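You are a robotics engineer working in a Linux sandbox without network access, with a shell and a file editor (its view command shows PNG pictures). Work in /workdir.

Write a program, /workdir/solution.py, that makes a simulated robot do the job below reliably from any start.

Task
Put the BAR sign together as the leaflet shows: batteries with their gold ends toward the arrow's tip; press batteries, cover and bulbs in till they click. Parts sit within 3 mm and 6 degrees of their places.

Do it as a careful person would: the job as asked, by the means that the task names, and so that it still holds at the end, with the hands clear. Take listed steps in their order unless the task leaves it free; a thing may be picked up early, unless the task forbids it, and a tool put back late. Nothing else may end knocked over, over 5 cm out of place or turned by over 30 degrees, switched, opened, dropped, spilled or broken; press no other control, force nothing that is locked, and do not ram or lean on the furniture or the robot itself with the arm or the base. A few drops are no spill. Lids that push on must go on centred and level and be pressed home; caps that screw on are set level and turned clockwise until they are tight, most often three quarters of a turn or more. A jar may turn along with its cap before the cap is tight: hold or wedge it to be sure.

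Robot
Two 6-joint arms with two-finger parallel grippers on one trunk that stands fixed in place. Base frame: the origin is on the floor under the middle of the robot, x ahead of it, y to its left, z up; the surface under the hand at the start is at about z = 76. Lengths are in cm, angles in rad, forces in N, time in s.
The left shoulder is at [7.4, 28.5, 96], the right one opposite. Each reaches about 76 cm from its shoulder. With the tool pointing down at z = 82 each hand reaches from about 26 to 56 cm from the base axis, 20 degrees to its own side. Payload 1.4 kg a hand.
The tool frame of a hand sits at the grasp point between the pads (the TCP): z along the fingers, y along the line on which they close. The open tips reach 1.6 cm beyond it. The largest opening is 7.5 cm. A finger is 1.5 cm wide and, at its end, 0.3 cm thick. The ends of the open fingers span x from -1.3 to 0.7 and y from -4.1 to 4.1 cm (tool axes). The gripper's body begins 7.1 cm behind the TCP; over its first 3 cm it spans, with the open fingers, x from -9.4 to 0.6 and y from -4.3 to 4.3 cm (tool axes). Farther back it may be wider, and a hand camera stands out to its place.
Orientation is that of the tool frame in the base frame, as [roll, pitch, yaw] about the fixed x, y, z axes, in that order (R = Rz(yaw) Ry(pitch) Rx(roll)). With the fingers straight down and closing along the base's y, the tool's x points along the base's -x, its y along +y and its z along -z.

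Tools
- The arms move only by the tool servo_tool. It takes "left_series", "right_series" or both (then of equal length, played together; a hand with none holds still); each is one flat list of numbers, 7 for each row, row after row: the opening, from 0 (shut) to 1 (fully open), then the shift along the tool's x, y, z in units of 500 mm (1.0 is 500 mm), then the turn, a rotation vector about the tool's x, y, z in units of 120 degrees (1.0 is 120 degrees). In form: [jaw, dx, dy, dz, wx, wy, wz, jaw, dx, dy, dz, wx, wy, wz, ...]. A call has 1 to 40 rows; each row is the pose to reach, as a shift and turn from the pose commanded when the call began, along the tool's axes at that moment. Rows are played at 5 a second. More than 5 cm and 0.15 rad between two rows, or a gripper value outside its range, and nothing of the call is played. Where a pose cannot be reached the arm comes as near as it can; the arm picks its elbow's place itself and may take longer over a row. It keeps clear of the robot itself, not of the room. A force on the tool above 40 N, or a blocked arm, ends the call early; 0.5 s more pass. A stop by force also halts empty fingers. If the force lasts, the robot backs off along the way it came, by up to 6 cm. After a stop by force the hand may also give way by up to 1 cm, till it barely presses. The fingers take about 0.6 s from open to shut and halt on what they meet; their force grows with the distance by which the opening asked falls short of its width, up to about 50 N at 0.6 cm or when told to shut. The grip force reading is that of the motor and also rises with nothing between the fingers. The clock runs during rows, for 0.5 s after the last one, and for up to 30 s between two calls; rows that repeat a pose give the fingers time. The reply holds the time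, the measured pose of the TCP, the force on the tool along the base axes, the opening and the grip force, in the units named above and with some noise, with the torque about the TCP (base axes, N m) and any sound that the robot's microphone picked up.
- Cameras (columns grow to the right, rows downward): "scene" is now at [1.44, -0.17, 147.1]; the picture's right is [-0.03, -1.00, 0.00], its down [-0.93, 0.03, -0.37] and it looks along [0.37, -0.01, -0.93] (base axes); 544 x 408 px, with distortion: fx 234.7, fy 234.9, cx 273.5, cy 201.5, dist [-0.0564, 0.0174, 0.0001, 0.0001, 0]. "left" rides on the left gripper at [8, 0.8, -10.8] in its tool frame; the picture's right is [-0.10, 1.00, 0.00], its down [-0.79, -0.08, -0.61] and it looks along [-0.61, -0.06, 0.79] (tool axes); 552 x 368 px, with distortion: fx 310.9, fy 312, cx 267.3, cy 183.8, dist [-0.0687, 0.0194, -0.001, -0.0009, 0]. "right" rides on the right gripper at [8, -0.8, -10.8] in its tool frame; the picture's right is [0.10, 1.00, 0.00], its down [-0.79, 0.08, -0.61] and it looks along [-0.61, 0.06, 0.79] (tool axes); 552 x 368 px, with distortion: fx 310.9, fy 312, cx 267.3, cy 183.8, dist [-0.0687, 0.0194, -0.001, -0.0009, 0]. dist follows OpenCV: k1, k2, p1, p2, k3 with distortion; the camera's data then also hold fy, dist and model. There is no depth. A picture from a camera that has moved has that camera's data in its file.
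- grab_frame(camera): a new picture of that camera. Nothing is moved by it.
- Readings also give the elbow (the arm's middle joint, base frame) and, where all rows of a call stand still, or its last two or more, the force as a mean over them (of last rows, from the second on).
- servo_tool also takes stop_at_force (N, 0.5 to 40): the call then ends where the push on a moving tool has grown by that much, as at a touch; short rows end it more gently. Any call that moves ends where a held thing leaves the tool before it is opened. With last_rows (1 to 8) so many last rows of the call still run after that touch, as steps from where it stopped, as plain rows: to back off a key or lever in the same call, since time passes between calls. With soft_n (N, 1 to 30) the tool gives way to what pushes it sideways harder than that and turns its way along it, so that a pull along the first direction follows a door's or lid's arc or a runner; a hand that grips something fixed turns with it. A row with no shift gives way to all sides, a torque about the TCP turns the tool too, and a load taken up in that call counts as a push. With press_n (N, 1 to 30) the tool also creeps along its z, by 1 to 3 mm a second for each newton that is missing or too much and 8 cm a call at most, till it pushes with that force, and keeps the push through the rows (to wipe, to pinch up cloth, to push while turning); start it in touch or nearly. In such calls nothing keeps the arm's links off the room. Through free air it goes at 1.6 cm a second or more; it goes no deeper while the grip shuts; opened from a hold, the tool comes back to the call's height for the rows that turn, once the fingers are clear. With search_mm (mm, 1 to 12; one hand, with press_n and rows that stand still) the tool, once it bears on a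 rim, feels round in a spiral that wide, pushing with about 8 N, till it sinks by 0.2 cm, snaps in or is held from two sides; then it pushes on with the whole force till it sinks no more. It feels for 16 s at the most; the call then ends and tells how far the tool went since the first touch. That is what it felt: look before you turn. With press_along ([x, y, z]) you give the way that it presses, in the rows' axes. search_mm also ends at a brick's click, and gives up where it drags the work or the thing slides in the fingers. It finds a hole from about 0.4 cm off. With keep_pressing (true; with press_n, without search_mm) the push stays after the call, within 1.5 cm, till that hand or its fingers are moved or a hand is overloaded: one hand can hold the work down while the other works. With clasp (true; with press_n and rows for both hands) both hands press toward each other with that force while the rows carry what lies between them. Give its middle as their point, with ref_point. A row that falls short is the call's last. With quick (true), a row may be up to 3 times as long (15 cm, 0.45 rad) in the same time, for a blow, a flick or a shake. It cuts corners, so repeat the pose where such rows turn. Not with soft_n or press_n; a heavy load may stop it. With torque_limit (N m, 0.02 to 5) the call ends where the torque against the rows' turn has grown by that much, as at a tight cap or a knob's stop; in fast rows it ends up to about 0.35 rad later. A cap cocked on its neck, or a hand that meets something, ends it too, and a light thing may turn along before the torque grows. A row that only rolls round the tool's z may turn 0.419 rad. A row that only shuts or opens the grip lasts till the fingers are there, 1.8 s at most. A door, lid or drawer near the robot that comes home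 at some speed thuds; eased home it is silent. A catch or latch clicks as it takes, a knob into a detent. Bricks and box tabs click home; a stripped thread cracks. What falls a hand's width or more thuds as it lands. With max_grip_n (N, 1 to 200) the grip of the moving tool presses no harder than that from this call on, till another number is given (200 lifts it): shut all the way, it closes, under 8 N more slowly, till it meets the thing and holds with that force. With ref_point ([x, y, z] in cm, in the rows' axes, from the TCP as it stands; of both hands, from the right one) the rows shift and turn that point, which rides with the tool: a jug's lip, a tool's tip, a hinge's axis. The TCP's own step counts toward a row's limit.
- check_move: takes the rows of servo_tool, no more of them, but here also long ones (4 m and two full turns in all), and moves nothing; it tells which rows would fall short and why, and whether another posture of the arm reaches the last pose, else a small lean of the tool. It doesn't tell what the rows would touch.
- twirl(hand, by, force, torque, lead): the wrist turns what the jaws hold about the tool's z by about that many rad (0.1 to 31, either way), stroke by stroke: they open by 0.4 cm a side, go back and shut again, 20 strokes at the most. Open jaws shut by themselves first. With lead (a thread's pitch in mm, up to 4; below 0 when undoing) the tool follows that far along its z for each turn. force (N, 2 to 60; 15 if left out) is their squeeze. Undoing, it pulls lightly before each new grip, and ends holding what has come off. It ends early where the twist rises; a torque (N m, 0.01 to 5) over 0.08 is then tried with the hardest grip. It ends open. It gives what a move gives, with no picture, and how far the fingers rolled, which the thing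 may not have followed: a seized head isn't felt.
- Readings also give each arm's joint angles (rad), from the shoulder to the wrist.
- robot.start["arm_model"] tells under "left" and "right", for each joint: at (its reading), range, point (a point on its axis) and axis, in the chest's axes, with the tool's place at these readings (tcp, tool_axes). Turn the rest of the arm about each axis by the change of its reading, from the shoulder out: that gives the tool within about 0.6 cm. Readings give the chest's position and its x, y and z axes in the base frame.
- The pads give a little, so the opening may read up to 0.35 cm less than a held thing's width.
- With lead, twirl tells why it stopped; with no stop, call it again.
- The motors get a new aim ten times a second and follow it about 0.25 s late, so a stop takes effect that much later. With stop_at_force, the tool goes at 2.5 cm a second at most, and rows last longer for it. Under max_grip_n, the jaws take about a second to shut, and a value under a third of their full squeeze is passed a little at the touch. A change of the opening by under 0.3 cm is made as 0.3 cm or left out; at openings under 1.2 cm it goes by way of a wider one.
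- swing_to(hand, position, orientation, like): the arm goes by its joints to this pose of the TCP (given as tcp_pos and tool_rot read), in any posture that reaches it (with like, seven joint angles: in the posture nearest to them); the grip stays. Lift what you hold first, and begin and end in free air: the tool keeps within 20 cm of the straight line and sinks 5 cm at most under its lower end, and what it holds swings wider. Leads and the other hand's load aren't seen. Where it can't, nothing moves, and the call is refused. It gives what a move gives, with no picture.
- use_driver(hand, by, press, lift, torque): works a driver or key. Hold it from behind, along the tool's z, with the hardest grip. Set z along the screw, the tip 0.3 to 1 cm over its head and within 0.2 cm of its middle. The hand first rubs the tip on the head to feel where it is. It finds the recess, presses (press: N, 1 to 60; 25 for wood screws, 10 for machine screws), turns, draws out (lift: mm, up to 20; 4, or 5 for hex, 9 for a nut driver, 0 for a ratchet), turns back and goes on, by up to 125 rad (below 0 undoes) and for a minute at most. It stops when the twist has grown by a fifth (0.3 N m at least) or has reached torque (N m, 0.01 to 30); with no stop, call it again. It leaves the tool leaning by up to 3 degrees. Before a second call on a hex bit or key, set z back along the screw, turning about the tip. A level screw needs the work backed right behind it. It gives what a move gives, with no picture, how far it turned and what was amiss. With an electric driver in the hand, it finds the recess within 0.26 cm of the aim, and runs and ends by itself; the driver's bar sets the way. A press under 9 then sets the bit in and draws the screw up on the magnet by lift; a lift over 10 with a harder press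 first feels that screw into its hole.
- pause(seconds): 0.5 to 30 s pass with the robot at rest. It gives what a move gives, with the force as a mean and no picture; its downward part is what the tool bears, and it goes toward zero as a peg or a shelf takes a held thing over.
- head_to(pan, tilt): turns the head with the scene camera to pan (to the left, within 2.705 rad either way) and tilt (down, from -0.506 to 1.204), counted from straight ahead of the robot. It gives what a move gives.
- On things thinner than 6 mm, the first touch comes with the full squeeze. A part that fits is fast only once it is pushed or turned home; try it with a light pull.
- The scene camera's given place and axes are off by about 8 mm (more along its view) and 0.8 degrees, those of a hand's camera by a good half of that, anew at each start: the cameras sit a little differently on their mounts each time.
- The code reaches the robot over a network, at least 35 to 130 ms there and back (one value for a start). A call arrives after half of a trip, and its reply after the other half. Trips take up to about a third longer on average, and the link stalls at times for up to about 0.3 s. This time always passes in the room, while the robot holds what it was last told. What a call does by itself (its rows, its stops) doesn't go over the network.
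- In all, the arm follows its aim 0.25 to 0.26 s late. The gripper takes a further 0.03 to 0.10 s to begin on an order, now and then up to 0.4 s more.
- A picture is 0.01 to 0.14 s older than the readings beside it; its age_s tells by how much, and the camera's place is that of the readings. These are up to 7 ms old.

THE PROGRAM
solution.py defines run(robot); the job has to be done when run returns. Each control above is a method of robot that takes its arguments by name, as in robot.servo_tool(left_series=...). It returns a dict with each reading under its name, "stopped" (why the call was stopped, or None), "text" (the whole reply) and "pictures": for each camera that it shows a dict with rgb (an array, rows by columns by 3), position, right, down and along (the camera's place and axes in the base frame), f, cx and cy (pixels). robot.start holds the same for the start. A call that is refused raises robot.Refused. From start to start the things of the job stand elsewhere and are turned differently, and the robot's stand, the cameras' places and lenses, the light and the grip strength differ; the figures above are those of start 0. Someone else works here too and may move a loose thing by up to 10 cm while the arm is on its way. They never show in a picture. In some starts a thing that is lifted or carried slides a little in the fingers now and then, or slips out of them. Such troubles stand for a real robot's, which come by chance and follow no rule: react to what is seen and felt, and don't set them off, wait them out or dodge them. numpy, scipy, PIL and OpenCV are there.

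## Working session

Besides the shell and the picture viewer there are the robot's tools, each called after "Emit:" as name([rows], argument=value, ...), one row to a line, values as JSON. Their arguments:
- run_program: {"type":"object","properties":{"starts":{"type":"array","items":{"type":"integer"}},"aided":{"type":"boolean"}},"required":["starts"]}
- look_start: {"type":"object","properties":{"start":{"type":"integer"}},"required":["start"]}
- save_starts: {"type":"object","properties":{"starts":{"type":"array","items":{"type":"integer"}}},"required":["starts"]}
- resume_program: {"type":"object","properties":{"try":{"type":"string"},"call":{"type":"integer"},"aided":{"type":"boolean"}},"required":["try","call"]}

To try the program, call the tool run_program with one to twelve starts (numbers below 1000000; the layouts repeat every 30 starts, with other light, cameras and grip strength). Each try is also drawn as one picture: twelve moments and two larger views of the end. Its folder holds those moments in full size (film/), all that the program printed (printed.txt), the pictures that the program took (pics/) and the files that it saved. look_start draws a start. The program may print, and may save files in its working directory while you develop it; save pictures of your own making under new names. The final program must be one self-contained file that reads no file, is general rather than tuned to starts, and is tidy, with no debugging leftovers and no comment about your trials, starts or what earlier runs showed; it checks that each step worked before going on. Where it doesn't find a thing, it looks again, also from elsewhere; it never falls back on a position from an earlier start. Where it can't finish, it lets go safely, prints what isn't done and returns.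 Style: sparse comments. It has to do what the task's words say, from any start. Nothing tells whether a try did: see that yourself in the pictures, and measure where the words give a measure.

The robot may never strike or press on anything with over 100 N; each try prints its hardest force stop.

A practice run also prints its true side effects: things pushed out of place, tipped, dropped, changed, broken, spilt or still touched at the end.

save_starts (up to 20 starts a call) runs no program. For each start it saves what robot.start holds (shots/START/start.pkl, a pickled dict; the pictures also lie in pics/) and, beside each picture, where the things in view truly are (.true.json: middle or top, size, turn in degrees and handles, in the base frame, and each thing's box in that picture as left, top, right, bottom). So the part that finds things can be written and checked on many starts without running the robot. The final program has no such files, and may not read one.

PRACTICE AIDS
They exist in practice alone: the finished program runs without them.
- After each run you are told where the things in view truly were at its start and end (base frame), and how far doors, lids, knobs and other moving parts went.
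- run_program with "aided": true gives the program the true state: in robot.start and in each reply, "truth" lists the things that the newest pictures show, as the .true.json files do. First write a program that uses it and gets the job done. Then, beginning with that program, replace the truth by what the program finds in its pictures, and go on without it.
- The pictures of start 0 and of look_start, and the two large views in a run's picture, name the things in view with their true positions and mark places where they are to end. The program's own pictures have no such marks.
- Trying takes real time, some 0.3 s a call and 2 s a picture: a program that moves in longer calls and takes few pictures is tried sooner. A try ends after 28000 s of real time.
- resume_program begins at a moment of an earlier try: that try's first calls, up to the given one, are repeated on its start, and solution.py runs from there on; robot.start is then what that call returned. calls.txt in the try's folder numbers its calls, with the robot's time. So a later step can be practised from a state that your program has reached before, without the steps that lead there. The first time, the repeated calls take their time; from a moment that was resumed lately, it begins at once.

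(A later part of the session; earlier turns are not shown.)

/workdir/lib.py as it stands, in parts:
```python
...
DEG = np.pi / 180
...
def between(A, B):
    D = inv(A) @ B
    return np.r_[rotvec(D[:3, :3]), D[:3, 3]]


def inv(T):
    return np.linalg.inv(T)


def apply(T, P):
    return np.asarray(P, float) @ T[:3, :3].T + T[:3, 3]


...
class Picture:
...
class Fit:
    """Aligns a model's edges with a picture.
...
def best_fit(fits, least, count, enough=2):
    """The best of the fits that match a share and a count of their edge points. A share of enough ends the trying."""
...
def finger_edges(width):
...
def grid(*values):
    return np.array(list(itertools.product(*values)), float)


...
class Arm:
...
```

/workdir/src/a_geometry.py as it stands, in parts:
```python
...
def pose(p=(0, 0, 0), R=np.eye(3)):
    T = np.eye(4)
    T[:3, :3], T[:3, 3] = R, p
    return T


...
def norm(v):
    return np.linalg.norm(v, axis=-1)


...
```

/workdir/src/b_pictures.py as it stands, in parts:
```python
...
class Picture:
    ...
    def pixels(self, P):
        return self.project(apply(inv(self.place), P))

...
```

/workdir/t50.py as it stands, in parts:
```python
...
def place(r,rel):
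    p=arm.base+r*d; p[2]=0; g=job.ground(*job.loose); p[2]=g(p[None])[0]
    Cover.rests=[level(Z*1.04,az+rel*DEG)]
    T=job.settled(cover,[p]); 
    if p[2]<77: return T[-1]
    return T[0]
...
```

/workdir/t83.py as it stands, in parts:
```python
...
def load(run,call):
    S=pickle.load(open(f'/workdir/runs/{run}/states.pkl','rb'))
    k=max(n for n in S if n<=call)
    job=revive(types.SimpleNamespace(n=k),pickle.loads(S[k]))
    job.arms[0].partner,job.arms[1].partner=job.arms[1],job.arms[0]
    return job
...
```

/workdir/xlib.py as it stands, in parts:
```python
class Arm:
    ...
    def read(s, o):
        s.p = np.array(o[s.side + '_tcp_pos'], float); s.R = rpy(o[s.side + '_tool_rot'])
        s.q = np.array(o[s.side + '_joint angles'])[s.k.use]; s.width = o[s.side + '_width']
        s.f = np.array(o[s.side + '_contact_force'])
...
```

```bash
cd /workdir && sed -n 110,210p src/f_room.py; sed -n 1,175p src/b_pictures.py; cat v.py | head -40
```

```text
        if rough:
            turns = np.arange(-14, 15, 1.75) * DEG
            steps = grid(turns, turns, (-0.07, 0, 0.07), [0], [0], (-2, 0, 2))
            poses = pic.place @ np.array([motion(d) for d in steps]) @ inv(pic.place) @ target.pose
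            starts = [T for _, T in search(pic, target, poses, [0.03] * 3 + [0.6] * 3, 5, 1.2)]
        spread = [0.05] * 3 + [2] * 3 if rough else [0.02] * 3 + [0.7] * 3
        fits = (Fit(pic, target.pose, target.edges, spread, reaches, self.screens(target), arm.tool, start, target.screen)
                for start in starts for reaches in ([7, 5, 3, 2], [13, 9, 5, 3, 2], [24, 18, 14, 10, 7, 4, 2, 2]))
        return best_fit(fits, 0.72 if rough else 0.66, 50 if rough else 28, 0.85)

    def calibrate(self, arm):
        """Learns an arm's errors from several views of the sign and the board."""
        self.use(arm)
        for name, place, azimuth, tilt, roll in VIEWS[arm.side]:
            target = getattr(self, name)
            turns = [hand_turn(azimuth * DEG, (tilt + more) * DEG, roll * DEG) for more in range(0, 31, 5)]
            goal = arm.first_reached([pose(apply(target.pose, place), turn) for turn in turns])
            if goal is not None:
                arm.travel(goal, self.boxes())
                if not arm.measured:
                    arm.measure_mount()
                pic = arm.picture()
                fit = (arm.sightings and self.fit_target(target, arm, pic)) or self.fit_target(target, arm, pic, rough=True)
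                if fit:
                    arm.learn(target.pose @ inv(fit.pose) @ arm.tool, fit.info)
        return len(arm.sightings) >= 3

    def settled(self, part, places):
        """The poses in which a part can lie at these places: level, and tipped over a step where there is one."""
        ground, hull = self.ground(*self.loose), part.hull
        poses = np.array([pose(p) for p in places]).reshape(-1, 1, 4, 4) @ np.array(part.rests)
        poses = poses.reshape(-1, 4, 4)
        poses = poses[part.tips | (poses[:, 2, 2] < 0.9) | (poses[:, 2, 3] < TABLE + BOARD_HEIGHT + part.half[2] + 0.1)]
        found = [poses, self.board.pose @ part.homes]
        for some in np.array_split(poses, len(poses) // 500 + 1) if part.tips else []:
            tipped = some[np.ptp(ground(some[:, None, :3, 3] + hull @ some[:, :3, :3].transpose(0, 2, 1)), axis=1) > 0.5]
            turns = np.array(TILTS) @ tipped[:, None, :3, :3]
            P = hull @ turns.swapaxes(2, 3)
            heights = (ground(P + tipped[:, None, None, :3, 3]) - P[..., 2]).max(2)
            rows, lowest = np.arange(len(tipped)), heights.argmin(1)
            tipped[:, :3, :3], tipped[:, 2, 3] = turns[rows, lowest], heights[rows, lowest]
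            found.append(tipped)
        return np.concatenate(found)

    def vacant(self, part, pic, poses):
        """Whether each pose is clear of the other parts, and not in line with a like part that is already fitted."""
        P, eye = poses[..., :3, 3], pic.place[:3, 3]
        clear = clearance(P, self.solids(part, self.board, self.sign)) > 0.3
        for other in self.parts:
            if other.fitted and other.name == part.name:
                clear &= norm(np.cross(other.pose[:3, 3] - eye, unit(P - eye))) > 1.7
        return clear

    def hunt(self, part, pic, near=None, within=3.0):
        """Poses at which the picture seems to show such a part, with their likeness, best first."""
        if near is None:
            P = apply(self.board.pose, grid(np.arange(-54, 54, 0.8), np.arange(-34, 23, 0.8), [0]))
            if part.colour == 'black':
                P = P[norm(apply(inv(self.sign.pose), P) - HOLDER * X) > 3]
            for mirage in itertools.chain(*part.mirages):
                P = P[norm(P[:, :2] - mirage[:2, 3]) > 2.5]
        else:
            P = near[:3, 3] + grid(*[np.arange(-within, within + 0.1, 0.5)] * 2, [0])
        P[:, 2] = self.ground(*self.loose)(P)
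        column = P[:, None] + np.linspace(0.6, 2 * part.half[2], 5)[:, None] * Z
        shown = sample(pic.colour(part.colour) * pic.free, pic.pixels(column)).max(1) > 0.3
        poses = self.settled(part, P[shown & (apply(inv(pic.place), P)[:, 2] > 4)])
        if near is not None:
            poses = np.concatenate([poses[norm(poses[:, :2, 3] - near[:2, 3]) < 1.5 * within], [near]])
        spread = np.multiply(part.spread, (0.6, 0.6, 0.8, 0.9, 0.9, 0.4) if part.tips else (0, 0, 5, 1, 1, near is not None))
        found = search(pic, part, poses[self.vacant(part, pic, poses)], spread, 8)
        return [item for item in found if self.vacant(part, pic, item[1])]

    def fit_part(self, part, pic, near, within=3.0):
        """Fits a loose part that lies about at the given pose. A part that was seen well keeps its turn if the picture allows."""
        screens, ground, reaches = self.screens(part), self.ground(*self.loose), [7, 5, 3, 2, 2]
        centred = climb(pic, part, near, (0, 0, 0, 0.4, 0.4, 0.3))[1]
        steady = []
        if part.sure and isinstance(part, Slab):
            spread = np.multiply(part.spread, (0.15, 0.15, 0.15, 1, 1, 1))
            for guess, first in itertools.product((centred, near), ([], [14, 10])):
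                steady.append(Fit(pic, guess, part.edges, spread, first + reaches, screens))
                steady[-1].score += 35
                if steady[-1].count >= 30 and steady[-1].share > 0.88:
                    return steady[-1]
        guesses = [near, centred] + [guess for _, guess in self.hunt(part, pic, near, within)]
        resting = []
        for fit in steady + [Fit(pic, guess, part.edges, part.spread, reaches, screens) for guess in guesses]:
            hull, match = apply(fit.pose, part.hull), likeness(pic, part, fit.pose[None])[0]
            toppled = 30 * min(bend(fit.pose[:3, 2], near[:3, 2]), 1.3) if part.sure else 8 * slant(fit.pose)
            fit.score += 150 * match - toppled * (not part.tips)
            afloat = (hull[:, 2] - ground(hull)).min() > 0.8 + 0.6 * part.sure
            if match > 0.5 and not afloat and fit.pose[2, 3] > ground(fit.pose[:3, 3]) - 1.5:
                resting += [fit] * int(self.vacant(part, pic, fit.pose))
        fit = best_fit(resting, 0.62, 14)
        if fit and part.lost:
            fit.pose = part.sided(pic, fit.pose, near)
        return fit


# ---------------------------------------------------------------- pictures

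# Ranges of log(red/green), log(blue/green) and of the brightest channel. Glossy black also mirrors its surroundings.
COLOURS = {
    'red': ((0.54, 3), (-0.25, 0.3), (25, 400)),
    'green': ((-0.55, -0.14), (-0.35, -0.04), (25, 220)),
    'blue': ((-1.2, -0.05), (0.22, 3), (30, 400)),
    'teal': ((-3, -0.24), (-0.08, 0.16), (35, 400)),
    'yellow': ((-0.02, 0.42), (-3, -0.62), (50, 400)),
    'gold': ((-0.04, 0.27), (-1.2, -0.22), (50, 400)),
    'white': ((-0.13, 0.14), (-0.2, 0.1), (135, 400)),
    'pale': ((-0.13, 0.17), (-0.22, 0.12), (50, 400)),
    'cream': ((-0.13, 0.15), (-0.26, 0.08), (110, 400)),
    'black': ((-0.14, 0.17), (-0.14, 0.15), (-50, 125), (-0.2, 0.4), (-0.34, 0.15), (-50, 92)),
    'dark': ((-0.2, 0.6), (-0.6, 0.2), (-50, 80)),
}
SWELL = 0.4
MAT = (-0.32, -0.17, 110)
# Channel weights whose sum rises outward across each kind of edge on the sign.
CONTRASTS = {'bright': (0, -0.5, -0.5), 'on red': (1, -0.3, -0.3), 'hole': (0.5, 0.5, 0.5), 'wood': (-1, 0, 0)}


class Picture:
    def __init__(self, data):
        self.rgb = cv2.GaussianBlur(np.asarray(data['rgb'], np.float32), (0, 0), 0.7)
        self.focal = np.array([data['f'], data.get('fy', data['f'])])
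        self.centre = np.array([data['cx'], data['cy']])
        self.dist = np.array(data.get('dist', np.zeros(5)), float)
        axes = np.array([data['right'], data['down'], data['along']], float).T
        self.place = pose(data['position'], rot(rotvec(axes)))
        self.free = np.ones(self.rgb.shape[:2], np.float32)
        self.tones, self.maps = balanced_tones(self.rgb), {}

    def project(self, P):
        """Pixels of points given in the camera's frame."""
        x, y = np.moveaxis(P[..., :2] / np.maximum(P[..., 2:], 0.05), -1, 0).clip(-2, 2)
        k1, k2, p1, p2 = self.dist[:4]
        r2 = x * x + y * y
        scale = 1 + k1 * r2 + k2 * r2 * r2
        u = x * scale + 2 * p1 * x * y + p2 * (r2 + 2 * x * x)
        v = y * scale + 2 * p2 * x * y + p1 * (r2 + 2 * y * y)
        return np.stack([u, v], -1) * self.focal + self.centre

    def pixels(self, P):
        return self.project(apply(inv(self.place), P))

    def cover(self, P):
        """Leaves the outline of these camera-frame points out of all searches."""
        hull = cv2.convexHull(np.round(self.project(P)).astype(np.int32))
        cv2.fillConvexPoly(self.free, hull, 0)
        cv2.polylines(self.free, [hull], True, 0, 3)

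    def colour(self, name):
        """How well each pixel matches a colour, from 0 to 1."""
        if name not in self.maps:
            self.maps[name] = colour_match(self.tones, name)
        return self.maps[name]


def colour_match(tones, name):
    low, high = np.moveaxis(np.array(COLOURS[name], np.float32).reshape(-1, 3, 1, 1, 2), -1, 0)
    soft = np.array([0.08, 0.08, 30], np.float32).reshape(3, 1, 1)
    return np.clip(0.5 + np.minimum(tones - low, high - tones) / soft, 0, 1).prod(1).max(0)


def balanced_tones(rgb):
    """The three values that COLOURS speaks of, with the camera's cast and brightness taken out by the green mat."""
    r, g, b = np.moveaxis(np.log(rgb + 10), -1, 0)
    tones = np.stack([r - g, b - g, rgb.max(2)])
    mat = colour_match(tones, 'green') > 0.5
    if mat.mean() > 0.015:
        seen = np.median(tones[:, mat], 1)
        tones[:2] -= np.clip(seen[:2] - MAT[:2], -0.12, 0.12)[:, None, None] * np.clip((258 - tones[2]) / 30, 0, 1)
        tones[2] *= np.clip(MAT[2] / seen[2], 0.7, 1.4) ** 0.7
    return tones


def sample(image, uv, how=cv2.INTER_LINEAR):
    rows = np.asarray(uv, np.float32).reshape(-1, uv.shape[-2], 2)
    return cv2.remap(image, rows, None, how).reshape(uv.shape[:-1] + image.shape[2:])


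class Mark:
    """Points of a model that show a colour ('on'), that do not ('off'), or beyond whose outline it ends ('around')."""

    def __init__(self, kind, colour, points, normals, weight=1.0):
        self.kind, self.colour, self.weight = kind, colour, weight
        self.points = np.array(points, float)
        self.normals = np.broadcast_to(normals, self.points.shape)

    def match(self, pic, T):
        turn = T[:, :3, :3].transpose(0, 2, 1)
        P, normals = self.points @ turn + T[:, None, :3, 3], self.normals @ turn
        facing = -(unit(P) * normals).sum(-1)
        weight = np.clip(facing, 0, 0.5) + 1e-6
        if self.kind == 'around':
            P, weight = P + normals * (0.15 + 1.6 * P[..., 2:] / pic.focal[0]), np.exp(-(facing / 0.25) ** 2) + 1e-6
        uv = pic.project(P)
        match, free = sample(pic.colour(self.colour), uv), sample(pic.free, uv)
        match = free * (match if self.kind == 'on' else 1 - match) + (1 - free) * 0.5
        return (match * weight).sum(1) / weight.sum(1)


class Pattern:
    """Points on the top of a model that are light, and others that are dark."""
    weight = 1.0

    def __init__(self, light, dark):
        self.points = np.vstack([light, dark])
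        self.signs = np.r_[np.ones(len(light)), -np.ones(len(dark))]

    def match(self, pic, T):
        uv = pic.project(self.points @ T[:, :3, :3].transpose(0, 2, 1) + T[:, None, :3, 3])
        free = sample(pic.free, uv) + 1e-6
        shares = free / free.sum(1, keepdims=True)
        a, b = (v - (v * shares).sum(1, keepdims=True) for v in (sample(pic.rgb, uv)[..., 0], self.signs))
        agree = (a * b * free).sum(1) / np.sqrt(((a * a + 25) * free).sum(1) * (b * b * free).sum(1) + 1e-9)
        shown = (T[:, :3, 2] * T[:, :3, 3]).sum(1) < 0
        return np.where(shown, np.clip(agree, 0, 1) * free.mean(1) + 0.4 * (1 - free.mean(1)), 0.6)


def likeness(pic, shape, poses):
    """How well the picture shows the shape at each pose, from 0 to 1."""
    T = inv(pic.place) @ poses
    matches = [np.concatenate([mark.match(pic, T[i:i + 2000]) for i in range(0, len(T), 2000)]) for mark in shape.marks]
    return np.exp(np.average(np.log(0.15 + 0.85 * np.array(matches)), 0, [mark.weight for mark in shape.marks]))


def climb(pic, shape, start, spread, rounds=9, crowd=70):
    """Improves a pose by random steps about the world's axes; returns its likeness and the pose."""
    draw = np.random.default_rng(0)
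    spread, best = np.array(spread, float), np.zeros(6)
    for i in range(rounds):
        steps = best + draw.normal(size=(crowd, 6)) * spread * 0.75 ** i
        steps[0] = best
        poses = np.tile(start, (crowd, 1, 1))
        poses[:, :3, :3] = Rotation.from_rotvec(steps[:, :3]).as_matrix() @ start[:3, :3]
        poses[:, :3, 3] += steps[:, 3:]
        scores = likeness(pic, shape, poses)
        order = np.argsort(0.002 * np.square(steps / (spread + 1e-9)).sum(1) - scores)
        best = steps[order[:5]].mean(0) if i < rounds - 2 else steps[order[0]]
    return scores[order[0]], poses[order[0]]


def search(pic, shape, poses, spread, most=6, apart=1.5):
    """The best of many poses, each improved, as a sorted list of (likeness, pose)."""
    if not len(poses):
        return []
    scores, found = likeness(pic, shape, poses), []
    while len(found) < most and scores.max() > 0.52:
        T = poses[scores.argmax()]
        found.append(climb(pic, shape, T, spread))
        turned = np.einsum('nij,ij->n', poses[:, :3, :3], T[:3, :3]) < 2.4
        scores[(norm(poses[:, :3, 3] - T[:3, 3]) < apart) & ~turned] = 0
    return sorted(found, key=lambda item: -item[0])


# An edge is (kind, points, tangents, outward directions).

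def line(kind, a, b, out, spacing=0.6):
    a, b = np.array(a, float), np.array(b, float)
    n = max(1, round(norm(b - a) / spacing))
    return kind, a + np.outer((np.arange(n) + 0.5) / n, b - a), np.tile(unit(b - a), (n, 1)), np.tile(out, (n, 1))


def arc(kind, centre, axis, middle, radius, span=1.3, n=8):
    angles = np.linspace(-span, span, n)[:, None]
    out = np.cos(angles) * middle + np.sin(angles) * np.cross(axis, middle)
    return kind, centre + radius * out, np.cross(axis, out), out


def loop(kind, points, sign=1, spacing=0.6):
    points = np.array(points, float)
    return [line(kind, a, b, sign * unit(np.cross(b - a, Z)), spacing) for a, b in zip(points, np.roll(points, -1, 0))]

# usage: python3 v.py run call[:what[:half]] ...   (draws the state's model edges over the picture, as known at the NEXT picture)
import sys
exec(open('/workdir/lib.py').read()); exec(open('/workdir/dev.py').read())
from tools import sheet
def load(run):
    run=glob.glob(f'/workdir/runs/{run}*')[0] if '_' not in run else '/workdir/runs/'+run
    P={}
    for k,side,tool,width,place,o in pickle.load(open(run+'/pics.pkl','rb')): P[k]=(side,tool,width,place,o)
    return P,(pickle.load(open(run+'/states.pkl','rb')) if os.path.exists(run+'/states.pkl') else {})
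def pic_of(P,k):
    side,tool,width,place,o=P[k]
    p=Picture(o['pictures'][side]); p.place=place; p.n=k; p.tool=tool; p.width=width; p.raw=np.asarray(o['pictures'][side]['rgb']); p.truth=o.get('truth'); p.side=side
    if side!='scene':
        for piece in hand_outlines(width): p.cover(apply(inv(place)@tool,piece))
    return p
def job_of(S,k,cls=None):
    import types
    return revive(types.SimpleNamespace(),pickle.loads(S[k]),cls or Job)
def zoom(p,c,half=70,size=500,dots=(),gamma=1.0,label=''):
    c=p.pixels(np.array(c,float)) if len(c)==3 else np.array(c,float)
    k=size/(2*half)*(1 if p.side=='scene' else -1)
    M=np.array([[k,0,size/2-k*c[0]],[0,k,size/2-k*c[1]]])
    im=cv2.warpAffine((255*(p.raw[...,::-1]/255.)**gamma).astype(np.uint8),M,(size,size),flags=cv2.INTER_CUBIC)
    for D,col in dots:
        D=np.array(D,float)
        if not len(D): continue
        for u in (p.pixels(D) if D.shape[1]==3 else D)@M[:,:2].T+M[:,2]:
            if np.abs(u).max()<5000: cv2.circle(im,tuple(int(a) for a in np.round(u*4)),5,col,-1,cv2.LINE_AA,2)
    cv2.putText(im,f'{p.n} {label}',(4,16),0,.6,(0,255,255),1)
    return im
def edgedots(p,thing,T): return apply(T,np.vstack([e[1] for e in thing.edges((inv(T)@p.place)[:3,3])]))
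def whole(p,gamma=1.0):
    im=(255*(p.raw[...,::-1]/255.)**gamma).astype(np.uint8)
    im=np.ascontiguousarray(im if p.side=='scene' else im[::-1,::-1]); cv2.putText(im,f'{p.n}',(4,16),0,.6,(0,255,255),1); return im
if __name__=='__main__':
    P,S=load(sys.argv[1]); ims=[whole(pic_of(P,int(k)),.8) for k in sys.argv[2:]]
    ims=[cv2.resize(i,(552,368)) for i in ims]
    while len(ims)%3 and len(ims)>3: ims.append(ims[0]*0)
    cv2.imwrite('v/a.png',np.vstack([np.hstack(ims[i:i+3]) for i in range(0,len(ims),3)]))
```

```bash
cd /workdir && cat > t90.py <<'E'
# mount fits on the first hand pictures of all runs
import sys,json,glob,os,pickle
exec(open(os.environ.get('LIB','/workdir/lib.py')).read())
from PIL import Image
np.set_printoptions(precision=2, suppress=True, linewidth=200)
S0=pickle.load(open('/workdir/shots/0/start.pkl','rb'))
import types
R=types.SimpleNamespace(start=S0)
NOM={s:Arm(R,s).mount for s in ('left','right')}
def loadpic(f):
    d=json.load(open(f)); d['rgb']=np.asarray(Image.open(f[:-5]+'.png').convert('RGB')); return d
def first(run,side):
    f=f'{run}/pics/00{1 if side=="left" else 2}_{side}.json'
    if not os.path.exists(f): return None
    pic=Picture(loadpic(f)); pic.place=NOM[side].copy(); return pic
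def runs():
    seen={}
    for run in sorted(glob.glob('/workdir/runs/0[4-9]*_start*')):
        if os.path.exists(run+'/pics/002_right.json') and os.path.exists(run+'/pics/001_left.json'): seen[run.split('start')[-1]]=run
    return seen
if __name__=='__main__':
    for st,run in runs().items():
        line=f'{st:>4}'
        for side in NOM:
            pic=first(run,side)
            fit=Fit(pic,np.eye(4),lambda eye: finger_edges(7.5),[0.004]*3+[0.4]*3,[24,18,12,8,5,3,2],pivot=pic.place)
            d=between(NOM[side],inv(fit.pose)@pic.place)
            line+=f'  {side[0]} {fit.count} {fit.share:.2f} {d[3:]}'
        print(line)
E
cat build.sh; python3 t90.py | awk '{print}' | head -120
```

```text
#!/bin/sh
cd /workdir; cat src/*.py > lib.py; cat lib.py "$@" > solution.pyTraceback (most recent call last):
  File "/workdir/t90.py", line 26, in <module>
    fit=Fit(pic,np.eye(4),lambda eye: finger_edges(7.5),[0.004]*3+[0.4]*3,[24,18,12,8,5,3,2],pivot=pic.place)
  File "<string>", line 423, in __init__
  File "/workdir/t90.py", line 26, in <lambda>
    fit=Fit(pic,np.eye(4),lambda eye: finger_edges(7.5),[0.004]*3+[0.4]*3,[24,18,12,8,5,3,2],pivot=pic.place)
                                      ~~~~~~~~~~~~^^^^^
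  File "<string>", line 471, in finger_edges
TypeError: 'str' object is not callable
```

```bash
cd /workdir && sed -i 's/line=f/txt=f/; s/line+=f/txt+=f/; s/print(line)/print(txt)/' t90.py && python3 t90.py > /tmp/m.txt; cat /tmp/m.txt | tr -s ' ' | head -120
```

```text
 63 l 72 0.86 [ 0. 0.25 -0.12] r 77 0.92 [-0.2 0.17 -0.64]
 67 l 77 0.92 [-0.35 0.16 -0.23] r 74 0.88 [-0.25 0.16 -0.13]
 70 l 79 0.94 [-0.01 -0.34 0.48] r 77 0.92 [-0.06 0.33 -0.71]
 71 l 74 0.88 [ 0.35 0.27 -0.17] r 75 0.89 [-0.12 -0.1 0.26]
 72 l 75 0.89 [-0.05 0.22 -0.43] r 77 0.92 [-0.17 -0.03 -0.09]
 73 l 73 0.87 [-0.39 -0.02 -1.04] r 82 0.98 [ 0.39 0.16 -0.57]
 74 l 77 0.92 [-0.41 0.12 0.48] r 76 0.90 [-0.14 0.25 -0.02]
 76 l 77 0.92 [-0.21 0.27 0.15] r 77 0.92 [-0.03 0.47 0.32]
 77 l 70 0.83 [ 0.33 0.33 -0.14] r 79 0.94 [-0.1 0.01 -0.09]
 79 l 75 0.89 [ 0.01 -0.51 0.37] r 76 0.90 [-0.6 -0.42 -0.35]
 91 l 71 0.85 [0.24 0.26 1.23] r 81 0.96 [ 0.43 0.13 -0.15]
 94 l 73 0.87 [-0.01 0.03 -0.11] r 74 0.88 [-0. -0.26 -0.02]
 20 l 76 0.90 [ 0.08 -0.07 0.16] r 81 0.96 [0.14 0.07 0.41]
 21 l 75 0.89 [ 0.02 -0.15 0.5 ] r 75 0.89 [-0.28 0.03 0.9 ]
 22 l 77 0.92 [ 0.18 -0.31 0.42] r 77 0.92 [-0.05 -0.11 0.27]
 23 l 78 0.93 [ 0.05 -0.18 0.18] r 75 0.89 [-0.31 0.49 0.2 ]
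 24 l 71 0.85 [0.47 0.06 0.48] r 82 0.98 [ 0.82 -0.16 0.11]
 25 l 73 0.87 [ 0.19 -0.02 -0.2 ] r 77 0.92 [0.19 0.08 1.01]
 26 l 69 0.82 [0.13 0.05 0.68] r 79 0.94 [ 0.57 -0.16 0.65]
 27 l 71 0.85 [-0.1 -0.01 1.01] r 82 0.98 [ 0.72 -0.28 0.01]
 28 l 70 0.83 [0.1 0.33 0.43] r 74 0.88 [-0.03 -0.19 -0.59]
 29 l 74 0.88 [-0.23 -0.21 0.56] r 75 0.89 [ 0.13 -0.09 -1.04]
 50 l 73 0.87 [0.12 0.06 0.04] r 77 0.92 [-0.11 -0.18 -0.37]
 51 l 74 0.88 [-0.23 0.1 -0.12] r 79 0.94 [ 0.43 0.02 -0.38]
 52 l 77 0.92 [ 0.22 0.06 -0.19] r 83 0.99 [ 0.7 0.07 -0.48]
 53 l 73 0.87 [ 0.33 0.18 -0.4 ] r 73 0.87 [-0.38 -0.84 0.1 ]
 54 l 75 0.89 [ 0.24 0.11 -0.44] r 80 0.95 [ 0.26 -0.16 0.15]
 55 l 78 0.93 [ 0.1 0.47 -0.09] r 80 0.95 [ 0.45 -0.2 -0.75]
 56 l 66 0.79 [ 0.11 -0.04 -0.35] r 77 0.92 [-0.01 -0.2 0.29]
 57 l 77 0.92 [-0.36 0.15 -0.42] r 80 0.95 [-0.01 0.21 0.1 ]
 58 l 76 0.90 [-0.14 0.27 0.39] r 77 0.92 [ 0.13 -0.15 -0.59]
 59 l 61 0.73 [ 0.5 0.4 -0.69] r 81 0.96 [ 0.22 -0.03 -0.27]
 120 l 76 0.90 [ 0.41 -0.41 -0.49] r 77 0.92 [-0.06 -0.49 0.12]
 121 l 80 0.95 [-0.51 0.23 0.76] r 76 0.90 [-0.25 -0.04 -0.9 ]
 122 l 77 0.92 [-0.34 -0.12 -0.87] r 76 0.90 [ 0.28 -0.47 0.11]
 123 l 82 0.98 [-0.24 0.33 0.44] r 74 0.88 [0.26 0.19 0.41]
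 124 l 75 0.89 [-0.42 0.29 0.18] r 30 0.36 [ 0.17 -0.37 0.47]
 125 l 76 0.90 [-0.28 0.44 0.71] r 77 0.92 [-0.03 -0.35 0.96]
 126 l 76 0.90 [ 0.27 0.23 -0.23] r 77 0.92 [ 0.1 0.01 -0.05]
 127 l 72 0.86 [0.39 0.05 0.51] r 78 0.93 [-0.15 -0.12 -1.09]
 128 l 74 0.88 [-0.07 -0.2 -0.7 ] r 80 0.95 [-0.01 0.12 -0.27]
 129 l 74 0.88 [0.3 0.23 0.32] r 80 0.95 [-0.2 0.24 0.1 ]
 100 l 75 0.89 [-0.06 0.1 0.19] r 80 0.95 [ 0.24 0.28 -0.03]
 101 l 72 0.86 [-0.29 -0.39 -0.73] r 76 0.90 [-0.28 -0.49 -0.12]
 102 l 69 0.82 [0.27 0.08 1.28] r 78 0.93 [-0.17 -0.17 -0.61]
 103 l 72 0.86 [0.41 0.05 1.16] r 78 0.93 [ 0.08 -0.53 0.65]
 104 l 76 0.90 [-0.07 -0.2 -0.7 ] r 81 0.96 [ 0.28 0.01 -0.33]
 105 l 67 0.80 [ 0.65 0.01 -0.67] r 81 0.96 [ 0.15 -0.07 0.15]
 106 l 73 0.87 [0.22 0.06 0.46] r 81 0.96 [ 0.51 0.21 -0.17]
 107 l 73 0.87 [ 0.52 -0.21 0.38] r 78 0.93 [ 0.12 -0.33 -0.6 ]
 108 l 75 0.89 [-0.15 -0.12 -0.01] r 77 0.92 [-0.25 0.02 0.18]
 109 l 76 0.90 [-0.27 0.07 0.06] r 80 0.95 [ 0.29 -0.22 0.05]
 130 l 75 0.89 [ 0.39 0.49 -0.53] r 78 0.93 [-0.15 -0.23 0.25]
 131 l 75 0.89 [0.07 0.57 0.46] r 77 0.92 [0.27 0.15 0.14]
 132 l 75 0.89 [-0.03 -0.01 -0.53] r 76 0.90 [-0.05 -0.04 0.49]
 133 l 74 0.88 [ 0.07 -0.26 0.78] r 80 0.95 [ 0.23 -0.2 0.51]
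 134 l 75 0.89 [ 0.05 -0.2 0.64] r 72 0.86 [ 0.18 -0.16 0.45]
 135 l 76 0.90 [-0.35 -0.5 -0.8 ] r 80 0.95 [ 0.28 -0.19 0.74]
 136 l 77 0.92 [-0.37 0.08 -0.79] r 75 0.89 [-0.48 -0.13 -0.82]
 137 l 75 0.89 [-0.13 -0.31 0.59] r 74 0.88 [-0.05 -0.14 0.03]
 138 l 72 0.86 [0.32 0.34 0.84] r 81 0.96 [ 0.34 -0.58 -0.62]
 139 l 74 0.88 [-0.54 -0.13 -0.66] r 79 0.94 [ 0.12 -0.17 0.97]
 140 l 77 0.92 [ 0.26 0.42 -0.23] r 76 0.90 [-0.25 -0.09 -0.03]
 141 l 70 0.83 [ 0.41 -0.06 0.51] r 80 0.95 [ 0.04 -0.09 -0.27]
 142 l 76 0.90 [-0.04 -0.06 -0.27] r 81 0.96 [ 0.26 -0.36 -0.01]
 143 l 67 0.80 [ 0.23 -0.21 1.04] r 78 0.93 [ 0.03 -0.05 0.08]
 144 l 76 0.90 [ 0.05 -0.2 0.27] r 78 0.93 [0.14 0.14 0.68]
 145 l 72 0.86 [-0.13 -0.11 0.76] r 77 0.92 [-0.11 -0.3 0.08]
 146 l 74 0.88 [ 0.25 -0.08 0.82] r 79 0.94 [ 0.45 -0.07 0.54]
 147 l 72 0.86 [ 0.29 -0.44 0.26] r 80 0.95 [ 0.07 -0.62 -0.08]
 148 l 74 0.88 [ 0.17 -0.18 0.54] r 74 0.88 [ 0.18 0.03 -0.23]
 149 l 74 0.88 [-0.19 0.11 0.35] r 78 0.93 [ 0.31 0.24 -1. ]
 150 l 72 0.86 [ 0.16 0.13 -0.13] r 74 0.88 [0.2 0.11 0.74]
 151 l 69 0.82 [ 0.3 -0.26 -0.27] r 79 0.94 [0.37 0.18 0.99]
 152 l 77 0.92 [-0.35 -0.3 0.28] r 78 0.93 [ 0.05 -0.1 -0.23]
 153 l 76 0.90 [-0.06 -0.32 -0.72] r 80 0.95 [ 0.34 -0.4 -0.8 ]
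 154 l 68 0.81 [ 0.43 -0.15 0.11] r 76 0.90 [ 0.14 -0.3 0.4 ]
 155 l 74 0.88 [ 0.11 0.16 -0.29] r 82 0.98 [ 0.28 0.28 -0.93]
 156 l 75 0.89 [ 0.03 0.34 -0.64] r 78 0.93 [ 0.17 -0.29 -0.08]
 157 l 75 0.89 [-0.07 0.37 -0.23] r 78 0.93 [-0.12 0.07 -0.34]
 158 l 77 0.92 [ 0.2 -0.17 0.11] r 78 0.93 [ 0.24 -0.03 0.58]
 159 l 76 0.90 [ 0.42 0.15 -0.59] r 80 0.95 [ 0.04 -0.05 0.29]
 160 l 70 0.83 [ 0.38 -0.32 -0.84] r 79 0.94 [ 0.26 -0.43 -0.77]
 161 l 71 0.85 [ 0.56 -0.19 0.52] r 79 0.94 [ 0.03 -0.28 -0.65]
 162 l 69 0.82 [ 0.45 -0.4 0.62] r 78 0.93 [-0.02 -0.66 0.61]
 163 l 69 0.82 [0.46 0.14 0.33] r 82 0.98 [ 0. 0.2 -0.67]
 164 l 76 0.90 [-0.22 0.14 0.03] r 78 0.93 [ 0.28 -0.13 -0.63]
 165 l 47 0.56 [0.36 0.05 0.39] r 82 0.98 [ 0.11 -0.05 -0.04]
 166 l 75 0.89 [-0.26 0.07 -0.66] r 43 0.51 [-0.56 0.04 -0.48]
 167 l 47 0.56 [ 0.26 -0.54 0. ] r 79 0.94 [0.09 0.46 0.22]
 168 l 76 0.90 [-0. 0.34 -0.14] r 78 0.93 [-0.21 -0.14 -0.34]
 169 l 73 0.87 [ 0.21 -0.26 -0.39] r 71 0.85 [-0.49 -0.03 0.28]
```

```bash
cd /workdir && sed -n 176,274p src/b_pictures.py; cat > t91.py <<'E'
exec(open('/workdir/t90.py').read().split("if __name__")[0])
S=pickle.load(open('/workdir/runs/078_start166/states.pkl','rb'))
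for k in sorted(S)[:24]:
    st=pickle.loads(S[k]); a=st['arms'][1]
    print(k,a['measured'],between(NOM['right'],a['mount'])[3:],np.round(between(NOM['right'],a['mount'])[:3]/DEG,2),len(a['sightings']))
ims=[]
for run,side in (('078_start166','right'),('059_start124','right'),('076_start165','left'),('076_start167','left')):
  for f in [f for f in sorted(glob.glob(f'/workdir/runs/{run}/pics/0[0-3]*_{side}.json')) if '000_' not in f][:7]:
    d=loadpic(f); pic=Picture(d); pic.place=NOM[side].copy()
    fit=Fit(pic,np.eye(4),lambda eye: finger_edges(7.5),[0.004]*3+[0.4]*3,[24,18,12,8,5,3,2],pivot=pic.place)
    dd=between(NOM[side],inv(fit.pose)@pic.place); print(run,os.path.basename(f),fit.count,round(fit.share,2),dd[3:])
    if '166' in run and len(ims)<6:
        im=d['rgb'][...,::-1].copy(); P=np.vstack([e[1] for e in finger_edges(7.5)])
        for u in pic.pixels(P): cv2.circle(im,tuple(int(a) for a in u),1,(255,255,0),-1)
        for u in pic.pixels(apply(fit.pose,P)): cv2.circle(im,tuple(int(a) for a in u),1,(0,0,255),-1)
        ims.append(im[::-1,::-1])
cv2.imwrite('v/a.png',np.vstack([np.hstack(ims[i:i+3]) for i in (0,3)]))
E
python3 t91.py
```

```text
def placed(T, edges, eye):
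    """The edges of a model that stands at T; edges is a function of the eye in that model's frame."""
    return [(kind, apply(T, P), along @ T[:3, :3].T, out @ T[:3, :3].T) for kind, P, along, out in edges(apply(inv(T), eye))]


def trimmed(edges, keep):
    return [(kind, *(column[keep(columns[0])] for column in columns)) for kind, *columns in edges]


def box_edges(kind, half, bevel, eye, spacing=0.33):
    """The outline of a box with rounded edges."""
    edges = []
    for k, a, b in itertools.product(range(3), (-1, 1), (-1, 1)):
        along, first, second = np.roll(np.eye(3), -k, 0) * [[1], [a], [b]]
        middle, run = (first + second) * (half - bevel), along * (half - 0.2)
        if (first @ (eye - middle)) * (second @ (eye - middle)) < 0:
            out = unit(np.cross(along, eye - middle))
            out *= np.sign(out @ (first + second))
            edges.append(line(kind, middle + bevel * out - run, middle + bevel * out + run, out, spacing))
    return edges


def drum_edges(kind, axis, low, high, radius, eye, ends):
    """The sides of a cylinder, and the outline of the ends whose direction along the axis is listed."""
    up = eye - axis * (eye @ axis)
    lean, up = min(0.9, radius / norm(up)), unit(up)
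    edges = []
    for s in (-1, 1):
        out = lean * up + s * np.sqrt(1 - lean ** 2) * np.cross(axis, up)
        edges.append(line(kind, low * axis + radius * out, high * axis + radius * out, out, 0.22))
    for s in ends:
        centre = axis * (high if s > 0 else low)
        edges.append(arc(kind, centre, axis, -up, radius, 1.1) if s * axis @ (eye - centre) > 0 else
                     arc(kind, centre, axis, up, radius, 1.1)[:3] + (np.tile(s * axis, (8, 1)),))
    return edges


def ball_edges(kind, radius, eye):
    view, ratio = unit(eye), radius / norm(eye)
    middle = unit(Z - view * view[2] + 1e-3 * X)
    return [arc(kind, view * radius * ratio, view, middle, radius * np.sqrt(1 - ratio ** 2), 3.06, 44)]


def rectangle(u, half_u, half_v, z):
    return [(u - half_u, -half_v, z), (u + half_u, -half_v, z), (u + half_u, half_v, z), (u - half_u, half_v, z)]


def edge_strength(pic, kind, uv):
    """Edge strength along rows of pixels that run outward in half-pixel steps, less four steps at each end."""
    rgb = sample(pic.rgb, uv, cv2.INTER_CUBIC)
    if kind == 'ridge':
        shade = rgb[..., 1:].mean(-1)
        sides = np.stack([shade[:, 8:], shade[:, :-8]])
        return shade[:, 4:-4] - (sides.max(0) + sides.mean(0)) / 2
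    rise = rgb[:, 5:-3] - rgb[:, 3:-5]
    if kind in CONTRASTS:
        return rise @ np.array(CONTRASTS[kind])
    if kind == 'finger':
        return norm(rise) * (rise.max(-1) > 0)
    if kind == 'crease':
        return norm(rise)
    match = sample(pic.colour(kind), uv)
    deeper = sample(pic.colour(kind), uv - 5 * (uv[:, 1:2] - uv[:, :1]))
    return norm(rise), 0.1 + np.maximum(match, 0.8 * deeper)[:, :-8] * (1 - 0.8 * match[:, 8:])


def find_edges(pic, T, edges, reach, boxes, own):
    """Looks for each edge point along its normal. T is the model's pose in the camera's frame."""
    kinds = np.array([e[0] for e in edges for _ in e[1]])
    P, along, out = (np.vstack([e[i] for e in edges]) for i in (1, 2, 3))
    uv = pic.project(apply(T, P))
    normal = unit((pic.project(apply(T, P + 0.01 * along)) - uv)[:, ::-1] * (-1, 1))
    normal *= np.sign(((pic.project(apply(T, P + 0.01 * out)) - uv) * normal).sum(1))[:, None]
    seen = sample(pic.free, uv[:, None] + np.array([-2, 0, 2])[:, None] * normal[:, None]).min(1) > 0.99
    seen &= apply(T, P)[:, 2] > 3
    seen[seen] = ~(hidden(inv(T)[:3, 3], P[seen], boxes) | hidden(inv(T)[:3, 3], P[seen], own, True))
    kinds, P, uv, normal = kinds[seen], P[seen], uv[seen], normal[seen]
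    steps = np.arange(-reach - 2, reach + 2.01, 0.5)
    offset, found = np.zeros(len(P)), np.zeros(len(P), bool)
    for kind in set(kinds):
        mine = kinds == kind
        track = uv[mine, None] + steps[:, None] * normal[mine, None]
        strength, weight = edge_strength(pic, kind, track), 1
        if kind in COLOURS:
            strength, weight = strength
        free = sample(pic.free, track)
        score = np.maximum(strength, 0) ** 0.7 * weight * np.exp(-0.7 * (steps[4:-4] / reach) ** 2)
        score *= free[:, 8:] * free[:, :-8]
        peak = (strength[:, 1:-1] >= strength[:, 2:]) & (strength[:, 1:-1] >= strength[:, :-2])
        score = score[:, 1:-1] * peak
        i, rows = score.argmax(1), np.arange(mine.sum())
        a, b, c = (strength[rows, i + k] for k in range(3))
        offset[mine] = steps[i + 5] + 0.25 * (a - c) / np.minimum(a - 2 * b + c, -1e-6)
        found[mine] = score[rows, i] > 1.2
    outline = np.isin(kinds, list(COLOURS))
    return P[found], (uv + offset[:, None] * normal)[found], normal[found], outline[found], len(P)


1 False [0.03 0.03 0.  ] [-0.02  0.1  -0.05] 0
2 False [0.03 0.03 0.  ] [-0.02  0.1  -0.05] 0
7 False [0.03 0.03 0.  ] [-0.02  0.1  -0.05] 0
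9 False [0.03 0.03 0.  ] [-0.02  0.1  -0.05] 0
11 False [0.03 0.03 0.  ] [-0.02  0.1  -0.05] 0
13 False [0.03 0.03 0.  ] [-0.02  0.1  -0.05] 0
15 False [0.03 0.03 0.  ] [-0.02  0.1  -0.05] 0
17 False [0.03 0.03 0.  ] [-0.02  0.1  -0.05] 0
20 False [0.03 0.03 0.  ] [-0.02  0.1  -0.05] 0
21 False [0.03 0.03 0.  ] [-0.02  0.1  -0.05] 0
23 False [0.03 0.03 0.  ] [-0.02  0.1  -0.05] 1
24 False [0.03 0.03 0.  ] [-0.02  0.1  -0.05] 1
26 False [0.03 0.03 0.  ] [-0.02  0.1  -0.05] 2
27 False [0.03 0.03 0.  ] [-0.02  0.1  -0.05] 2
29 False [0.03 0.03 0.  ] [-0.02  0.1  -0.05] 3
30 False [0.03 0.03 0.  ] [-0.02  0.1  -0.05] 3
32 False [0.03 0.03 0.  ] [-0.02  0.1  -0.05] 4
33 False [0.03 0.03 0.  ] [-0.02  0.1  -0.05] 4
35 False [0.03 0.03 0.  ] [-0.02  0.1  -0.05] 5
36 False [0.03 0.03 0.  ] [-0.02  0.1  -0.05] 6
39 False [0.03 0.03 0.  ] [-0.02  0.1  -0.05] 6
41 False [0.03 0.03 0.  ] [-0.02  0.1  -0.05] 6
43 False [0.03 0.03 0.  ] [-0.02  0.1  -0.05] 6
47 False [0.03 0.03 0.  ] [-0.02  0.1  -0.05] 6
078_start166 002_right.json 43 0.51 [-0.56  0.04 -0.48]
078_start166 026_right.json 38 0.45 [-0.51  0.01 -0.57]
078_start166 027_right.json 34 0.4 [-0.5   0.02 -0.59]
078_start166 029_right.json 37 0.44 [-0.49  0.04 -0.67]
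078_start166 030_right.json 45 0.54 [-0.55  0.04 -0.47]
078_start166 032_right.json 44 0.52 [-0.6   0.   -0.21]
078_start166 033_right.json 44 0.52 [-0.62  0.01 -0.19]
059_start124 002_right.json 30 0.36 [ 0.17 -0.37  0.47]
059_start124 026_right.json 31 0.37 [-0.02 -0.18  0.35]
059_start124 027_right.json 33 0.39 [-0.02 -0.19  0.33]
059_start124 029_right.json 32 0.38 [ 0.06 -0.41  0.87]
059_start124 030_right.json 43 0.51 [ 0.06 -0.43  0.95]
059_start124 032_right.json 36 0.43 [ 0.27 -0.5   0.6 ]
059_start124 033_right.json 36 0.43 [ 0.23 -0.52  0.77]
076_start165 001_left.json 47 0.56 [0.36 0.05 0.39]
076_start165 010_left.json 76 0.9 [ 0.81  0.12 -1.14]
076_start165 012_left.json 71 0.85 [ 0.81  0.12 -1.15]
076_start165 014_left.json 78 0.93 [ 0.81  0.1  -1.12]
076_start165 017_left.json 69 0.82 [ 0.82  0.13 -1.14]
076_start165 020_left.json 73 0.87 [ 0.81  0.1  -1.09]
076_start165 022_left.json 80 0.95 [ 0.81  0.11 -1.13]
076_start167 001_left.json 47 0.56 [ 0.26 -0.54  0.  ]
076_start167 010_left.json 77 0.92 [ 0.47 -0.47 -0.82]
076_start167 012_left.json 73 0.87 [ 0.46 -0.47 -0.82]
076_start167 015_left.json 79 0.94 [ 0.46 -0.48 -0.8 ]
076_start167 017_left.json 65 0.77 [ 0.46 -0.47 -0.82]
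076_start167 020_left.json 70 0.83 [ 0.46 -0.48 -0.77]
076_start167 022_left.json 76 0.9 [ 0.46 -0.49 -0.78]
```

View /workdir/v/a.png

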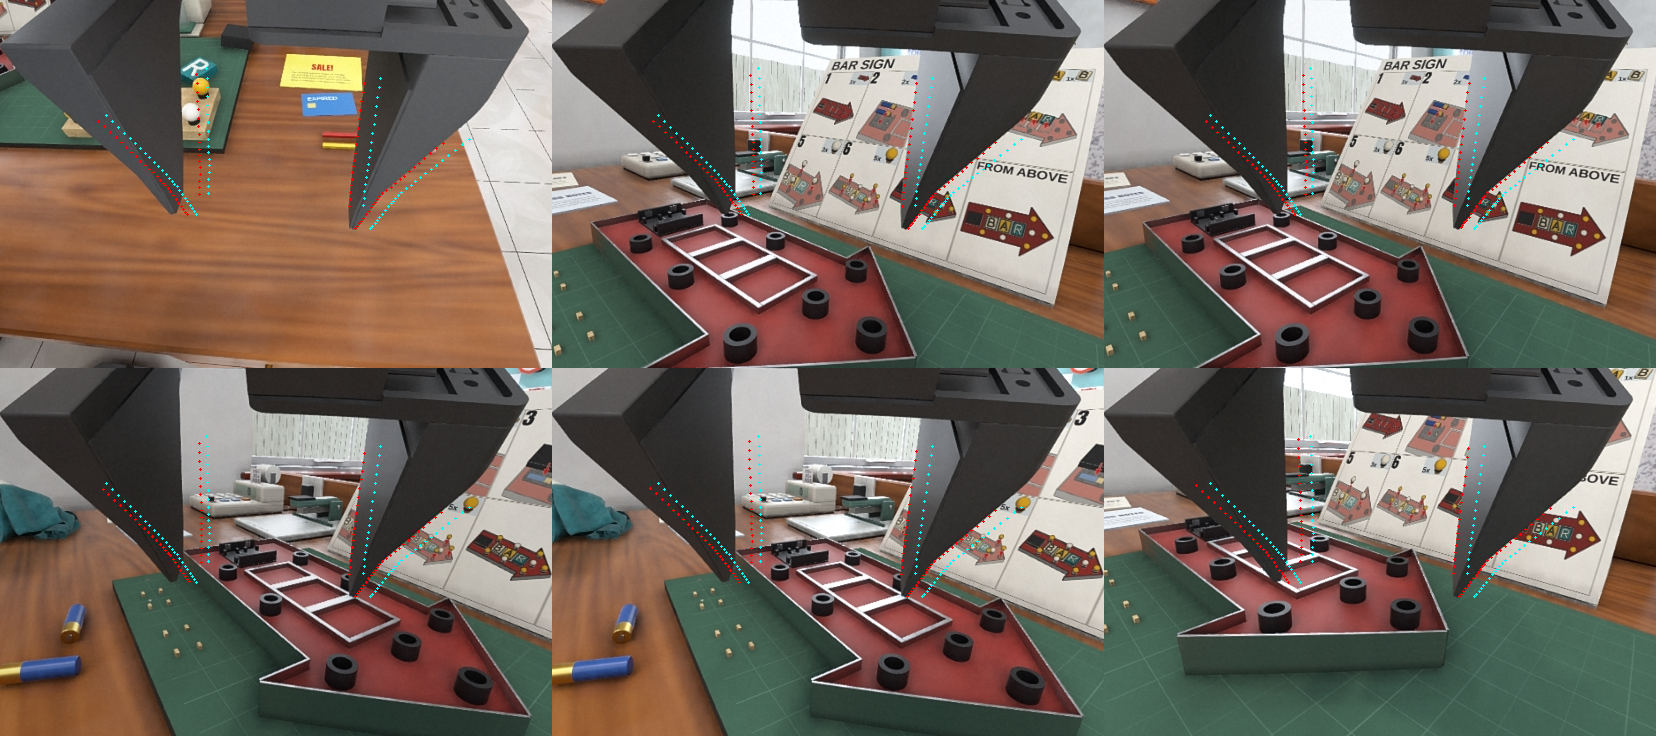

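```bash
cd /workdir && cat ed.py && grep -n "def grid" -A4 src/a_geometry.py && cat > t92.py <<'E'
exec(open('/workdir/t90.py').read().split("if __name__")[0])
import time
from multiprocessing import Pool
def job(a):
    st,run,side=a
    pic=first(run,side); t=time.time()
    mk=lambda s: Fit(pic,np.eye(4),lambda eye: finger_edges(7.5),[0.004]*3+[0.4]*3,[24,18,12,8,5,3,2],pivot=pic.place,start=s)
    old=mk(None)
    fits=[mk(pose(pic.place[:3,:3]@s)) for s in grid(*[(-0.8,0,0.8)]*2,(-1,0,1))]
    new=best_fit(fits,0.7,0)
    D=lambda f: between(NOM[side],inv(f.pose)@pic.place)[3:]
    n=sum(norm(D(f)-D(new))<0.1 for f in fits) if new else 0
    return st,side,old.share,D(old),new and new.share,new and D(new),n,time.time()-t
if __name__=='__main__':
    with Pool(4) as p: out=p.map(job,[(st,run,side) for st,run in runs().items() for side in NOM])
    for st,side,a,da,b,db,n,t in out:
        if b is None or norm(da-db)>0.06 or b<0.82 or n<8: print(st,side,round(a,2),da,'->',b and round(b,2),db,'agree',n)
    print(len(out),'time',np.mean([o[-1] for o in out]),'std',np.std([o[5] for o in out if o[4]],0))
E
nproc; python3 t92.py
```

```text
def sub(f,a,b):
    f=f if '/' in f or f.endswith('.py') else __import__('glob').glob(f'/workdir/src/{f}_*.py')[0]
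    s=open(f).read(); assert s.count(a)==1,(f,a,s.count(a)); open(f,'w').write(s.replace(a,b))
def cut(f,a,b,new):
    f=f if '/' in f or f.endswith('.py') else __import__('glob').glob(f'/workdir/src/{f}_*.py')[0]
    s=open(f).read(); assert s.count(a)==1,(f,a,s.count(a)); i=s.index(a); j=s.index(b,i+1) if b else len(s); open(f,'w').write(s[:i]+new+s[j:])
2
python3.13: can't open file '/workdir/t92.py': [Errno 2] No such file or directory
```

```bash
cd /workdir && grep -n "grid" src/a_geometry.py; cat > t92.py <<'E'
exec(open('/workdir/t90.py').read().split("if __name__")[0])
import time
from multiprocessing import Pool
def job(a):
    st,run,side=a
    pic=first(run,side); t=time.time()
    mk=lambda s: Fit(pic,np.eye(4),lambda eye: finger_edges(7.5),[0.004]*3+[0.4]*3,[24,18,12,8,5,3,2],pivot=pic.place,start=s)
    old=mk(None)
    fits=[mk(pose(pic.place[:3,:3]@s)) for s in grid(*[(-0.8,0,0.8)]*2,(-1,0,1))]
    new=best_fit(fits,0.7,0)
    D=lambda f: between(NOM[side],inv(f.pose)@pic.place)[3:]
    n=sum(norm(D(f)-D(new))<0.1 for f in fits) if new else 0
    return st,side,old.share,D(old),new and new.share,new and D(new),n,time.time()-t
if __name__=='__main__':
    with Pool(2) as p: out=p.map(job,[(st,run,side) for st,run in runs().items() for side in NOM])
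    for st,side,a,da,b,db,n,t in out:
        if b is None or norm(da-db)>0.06 or b<0.82 or n<6: print(st,side,round(a,2),da,'->',b and round(b,2),db,'agree',n)
    print(len(out),'time',np.mean([o[-1] for o in out]),'std',np.std([o[5] for o in out if o[4]],0))
E
OMP_NUM_THREADS=1 python3 t92.py
```

```text
56 left 0.79 [ 0.11 -0.04 -0.35] -> 0.8 [ 0.11 -0.03 -0.35] agree 21
59 left 0.73 [ 0.5   0.4  -0.69] -> 0.75 [ 0.51  0.39 -0.68] agree 16
124 right 0.36 [ 0.17 -0.37  0.47] -> 0.95 [ 0.81 -0.53 -0.7 ] agree 10
165 left 0.56 [0.36 0.05 0.39] -> 0.9 [ 0.8   0.12 -1.14] agree 12
166 right 0.51 [-0.56  0.04 -0.48] -> 0.81 [-0.89 -0.09  1.01] agree 9
167 left 0.56 [ 0.26 -0.54  0.  ] -> 0.87 [ 0.46 -0.48 -0.78] agree 9
184 time 0.6176143431145212 std [0.29 0.26 0.54]
```

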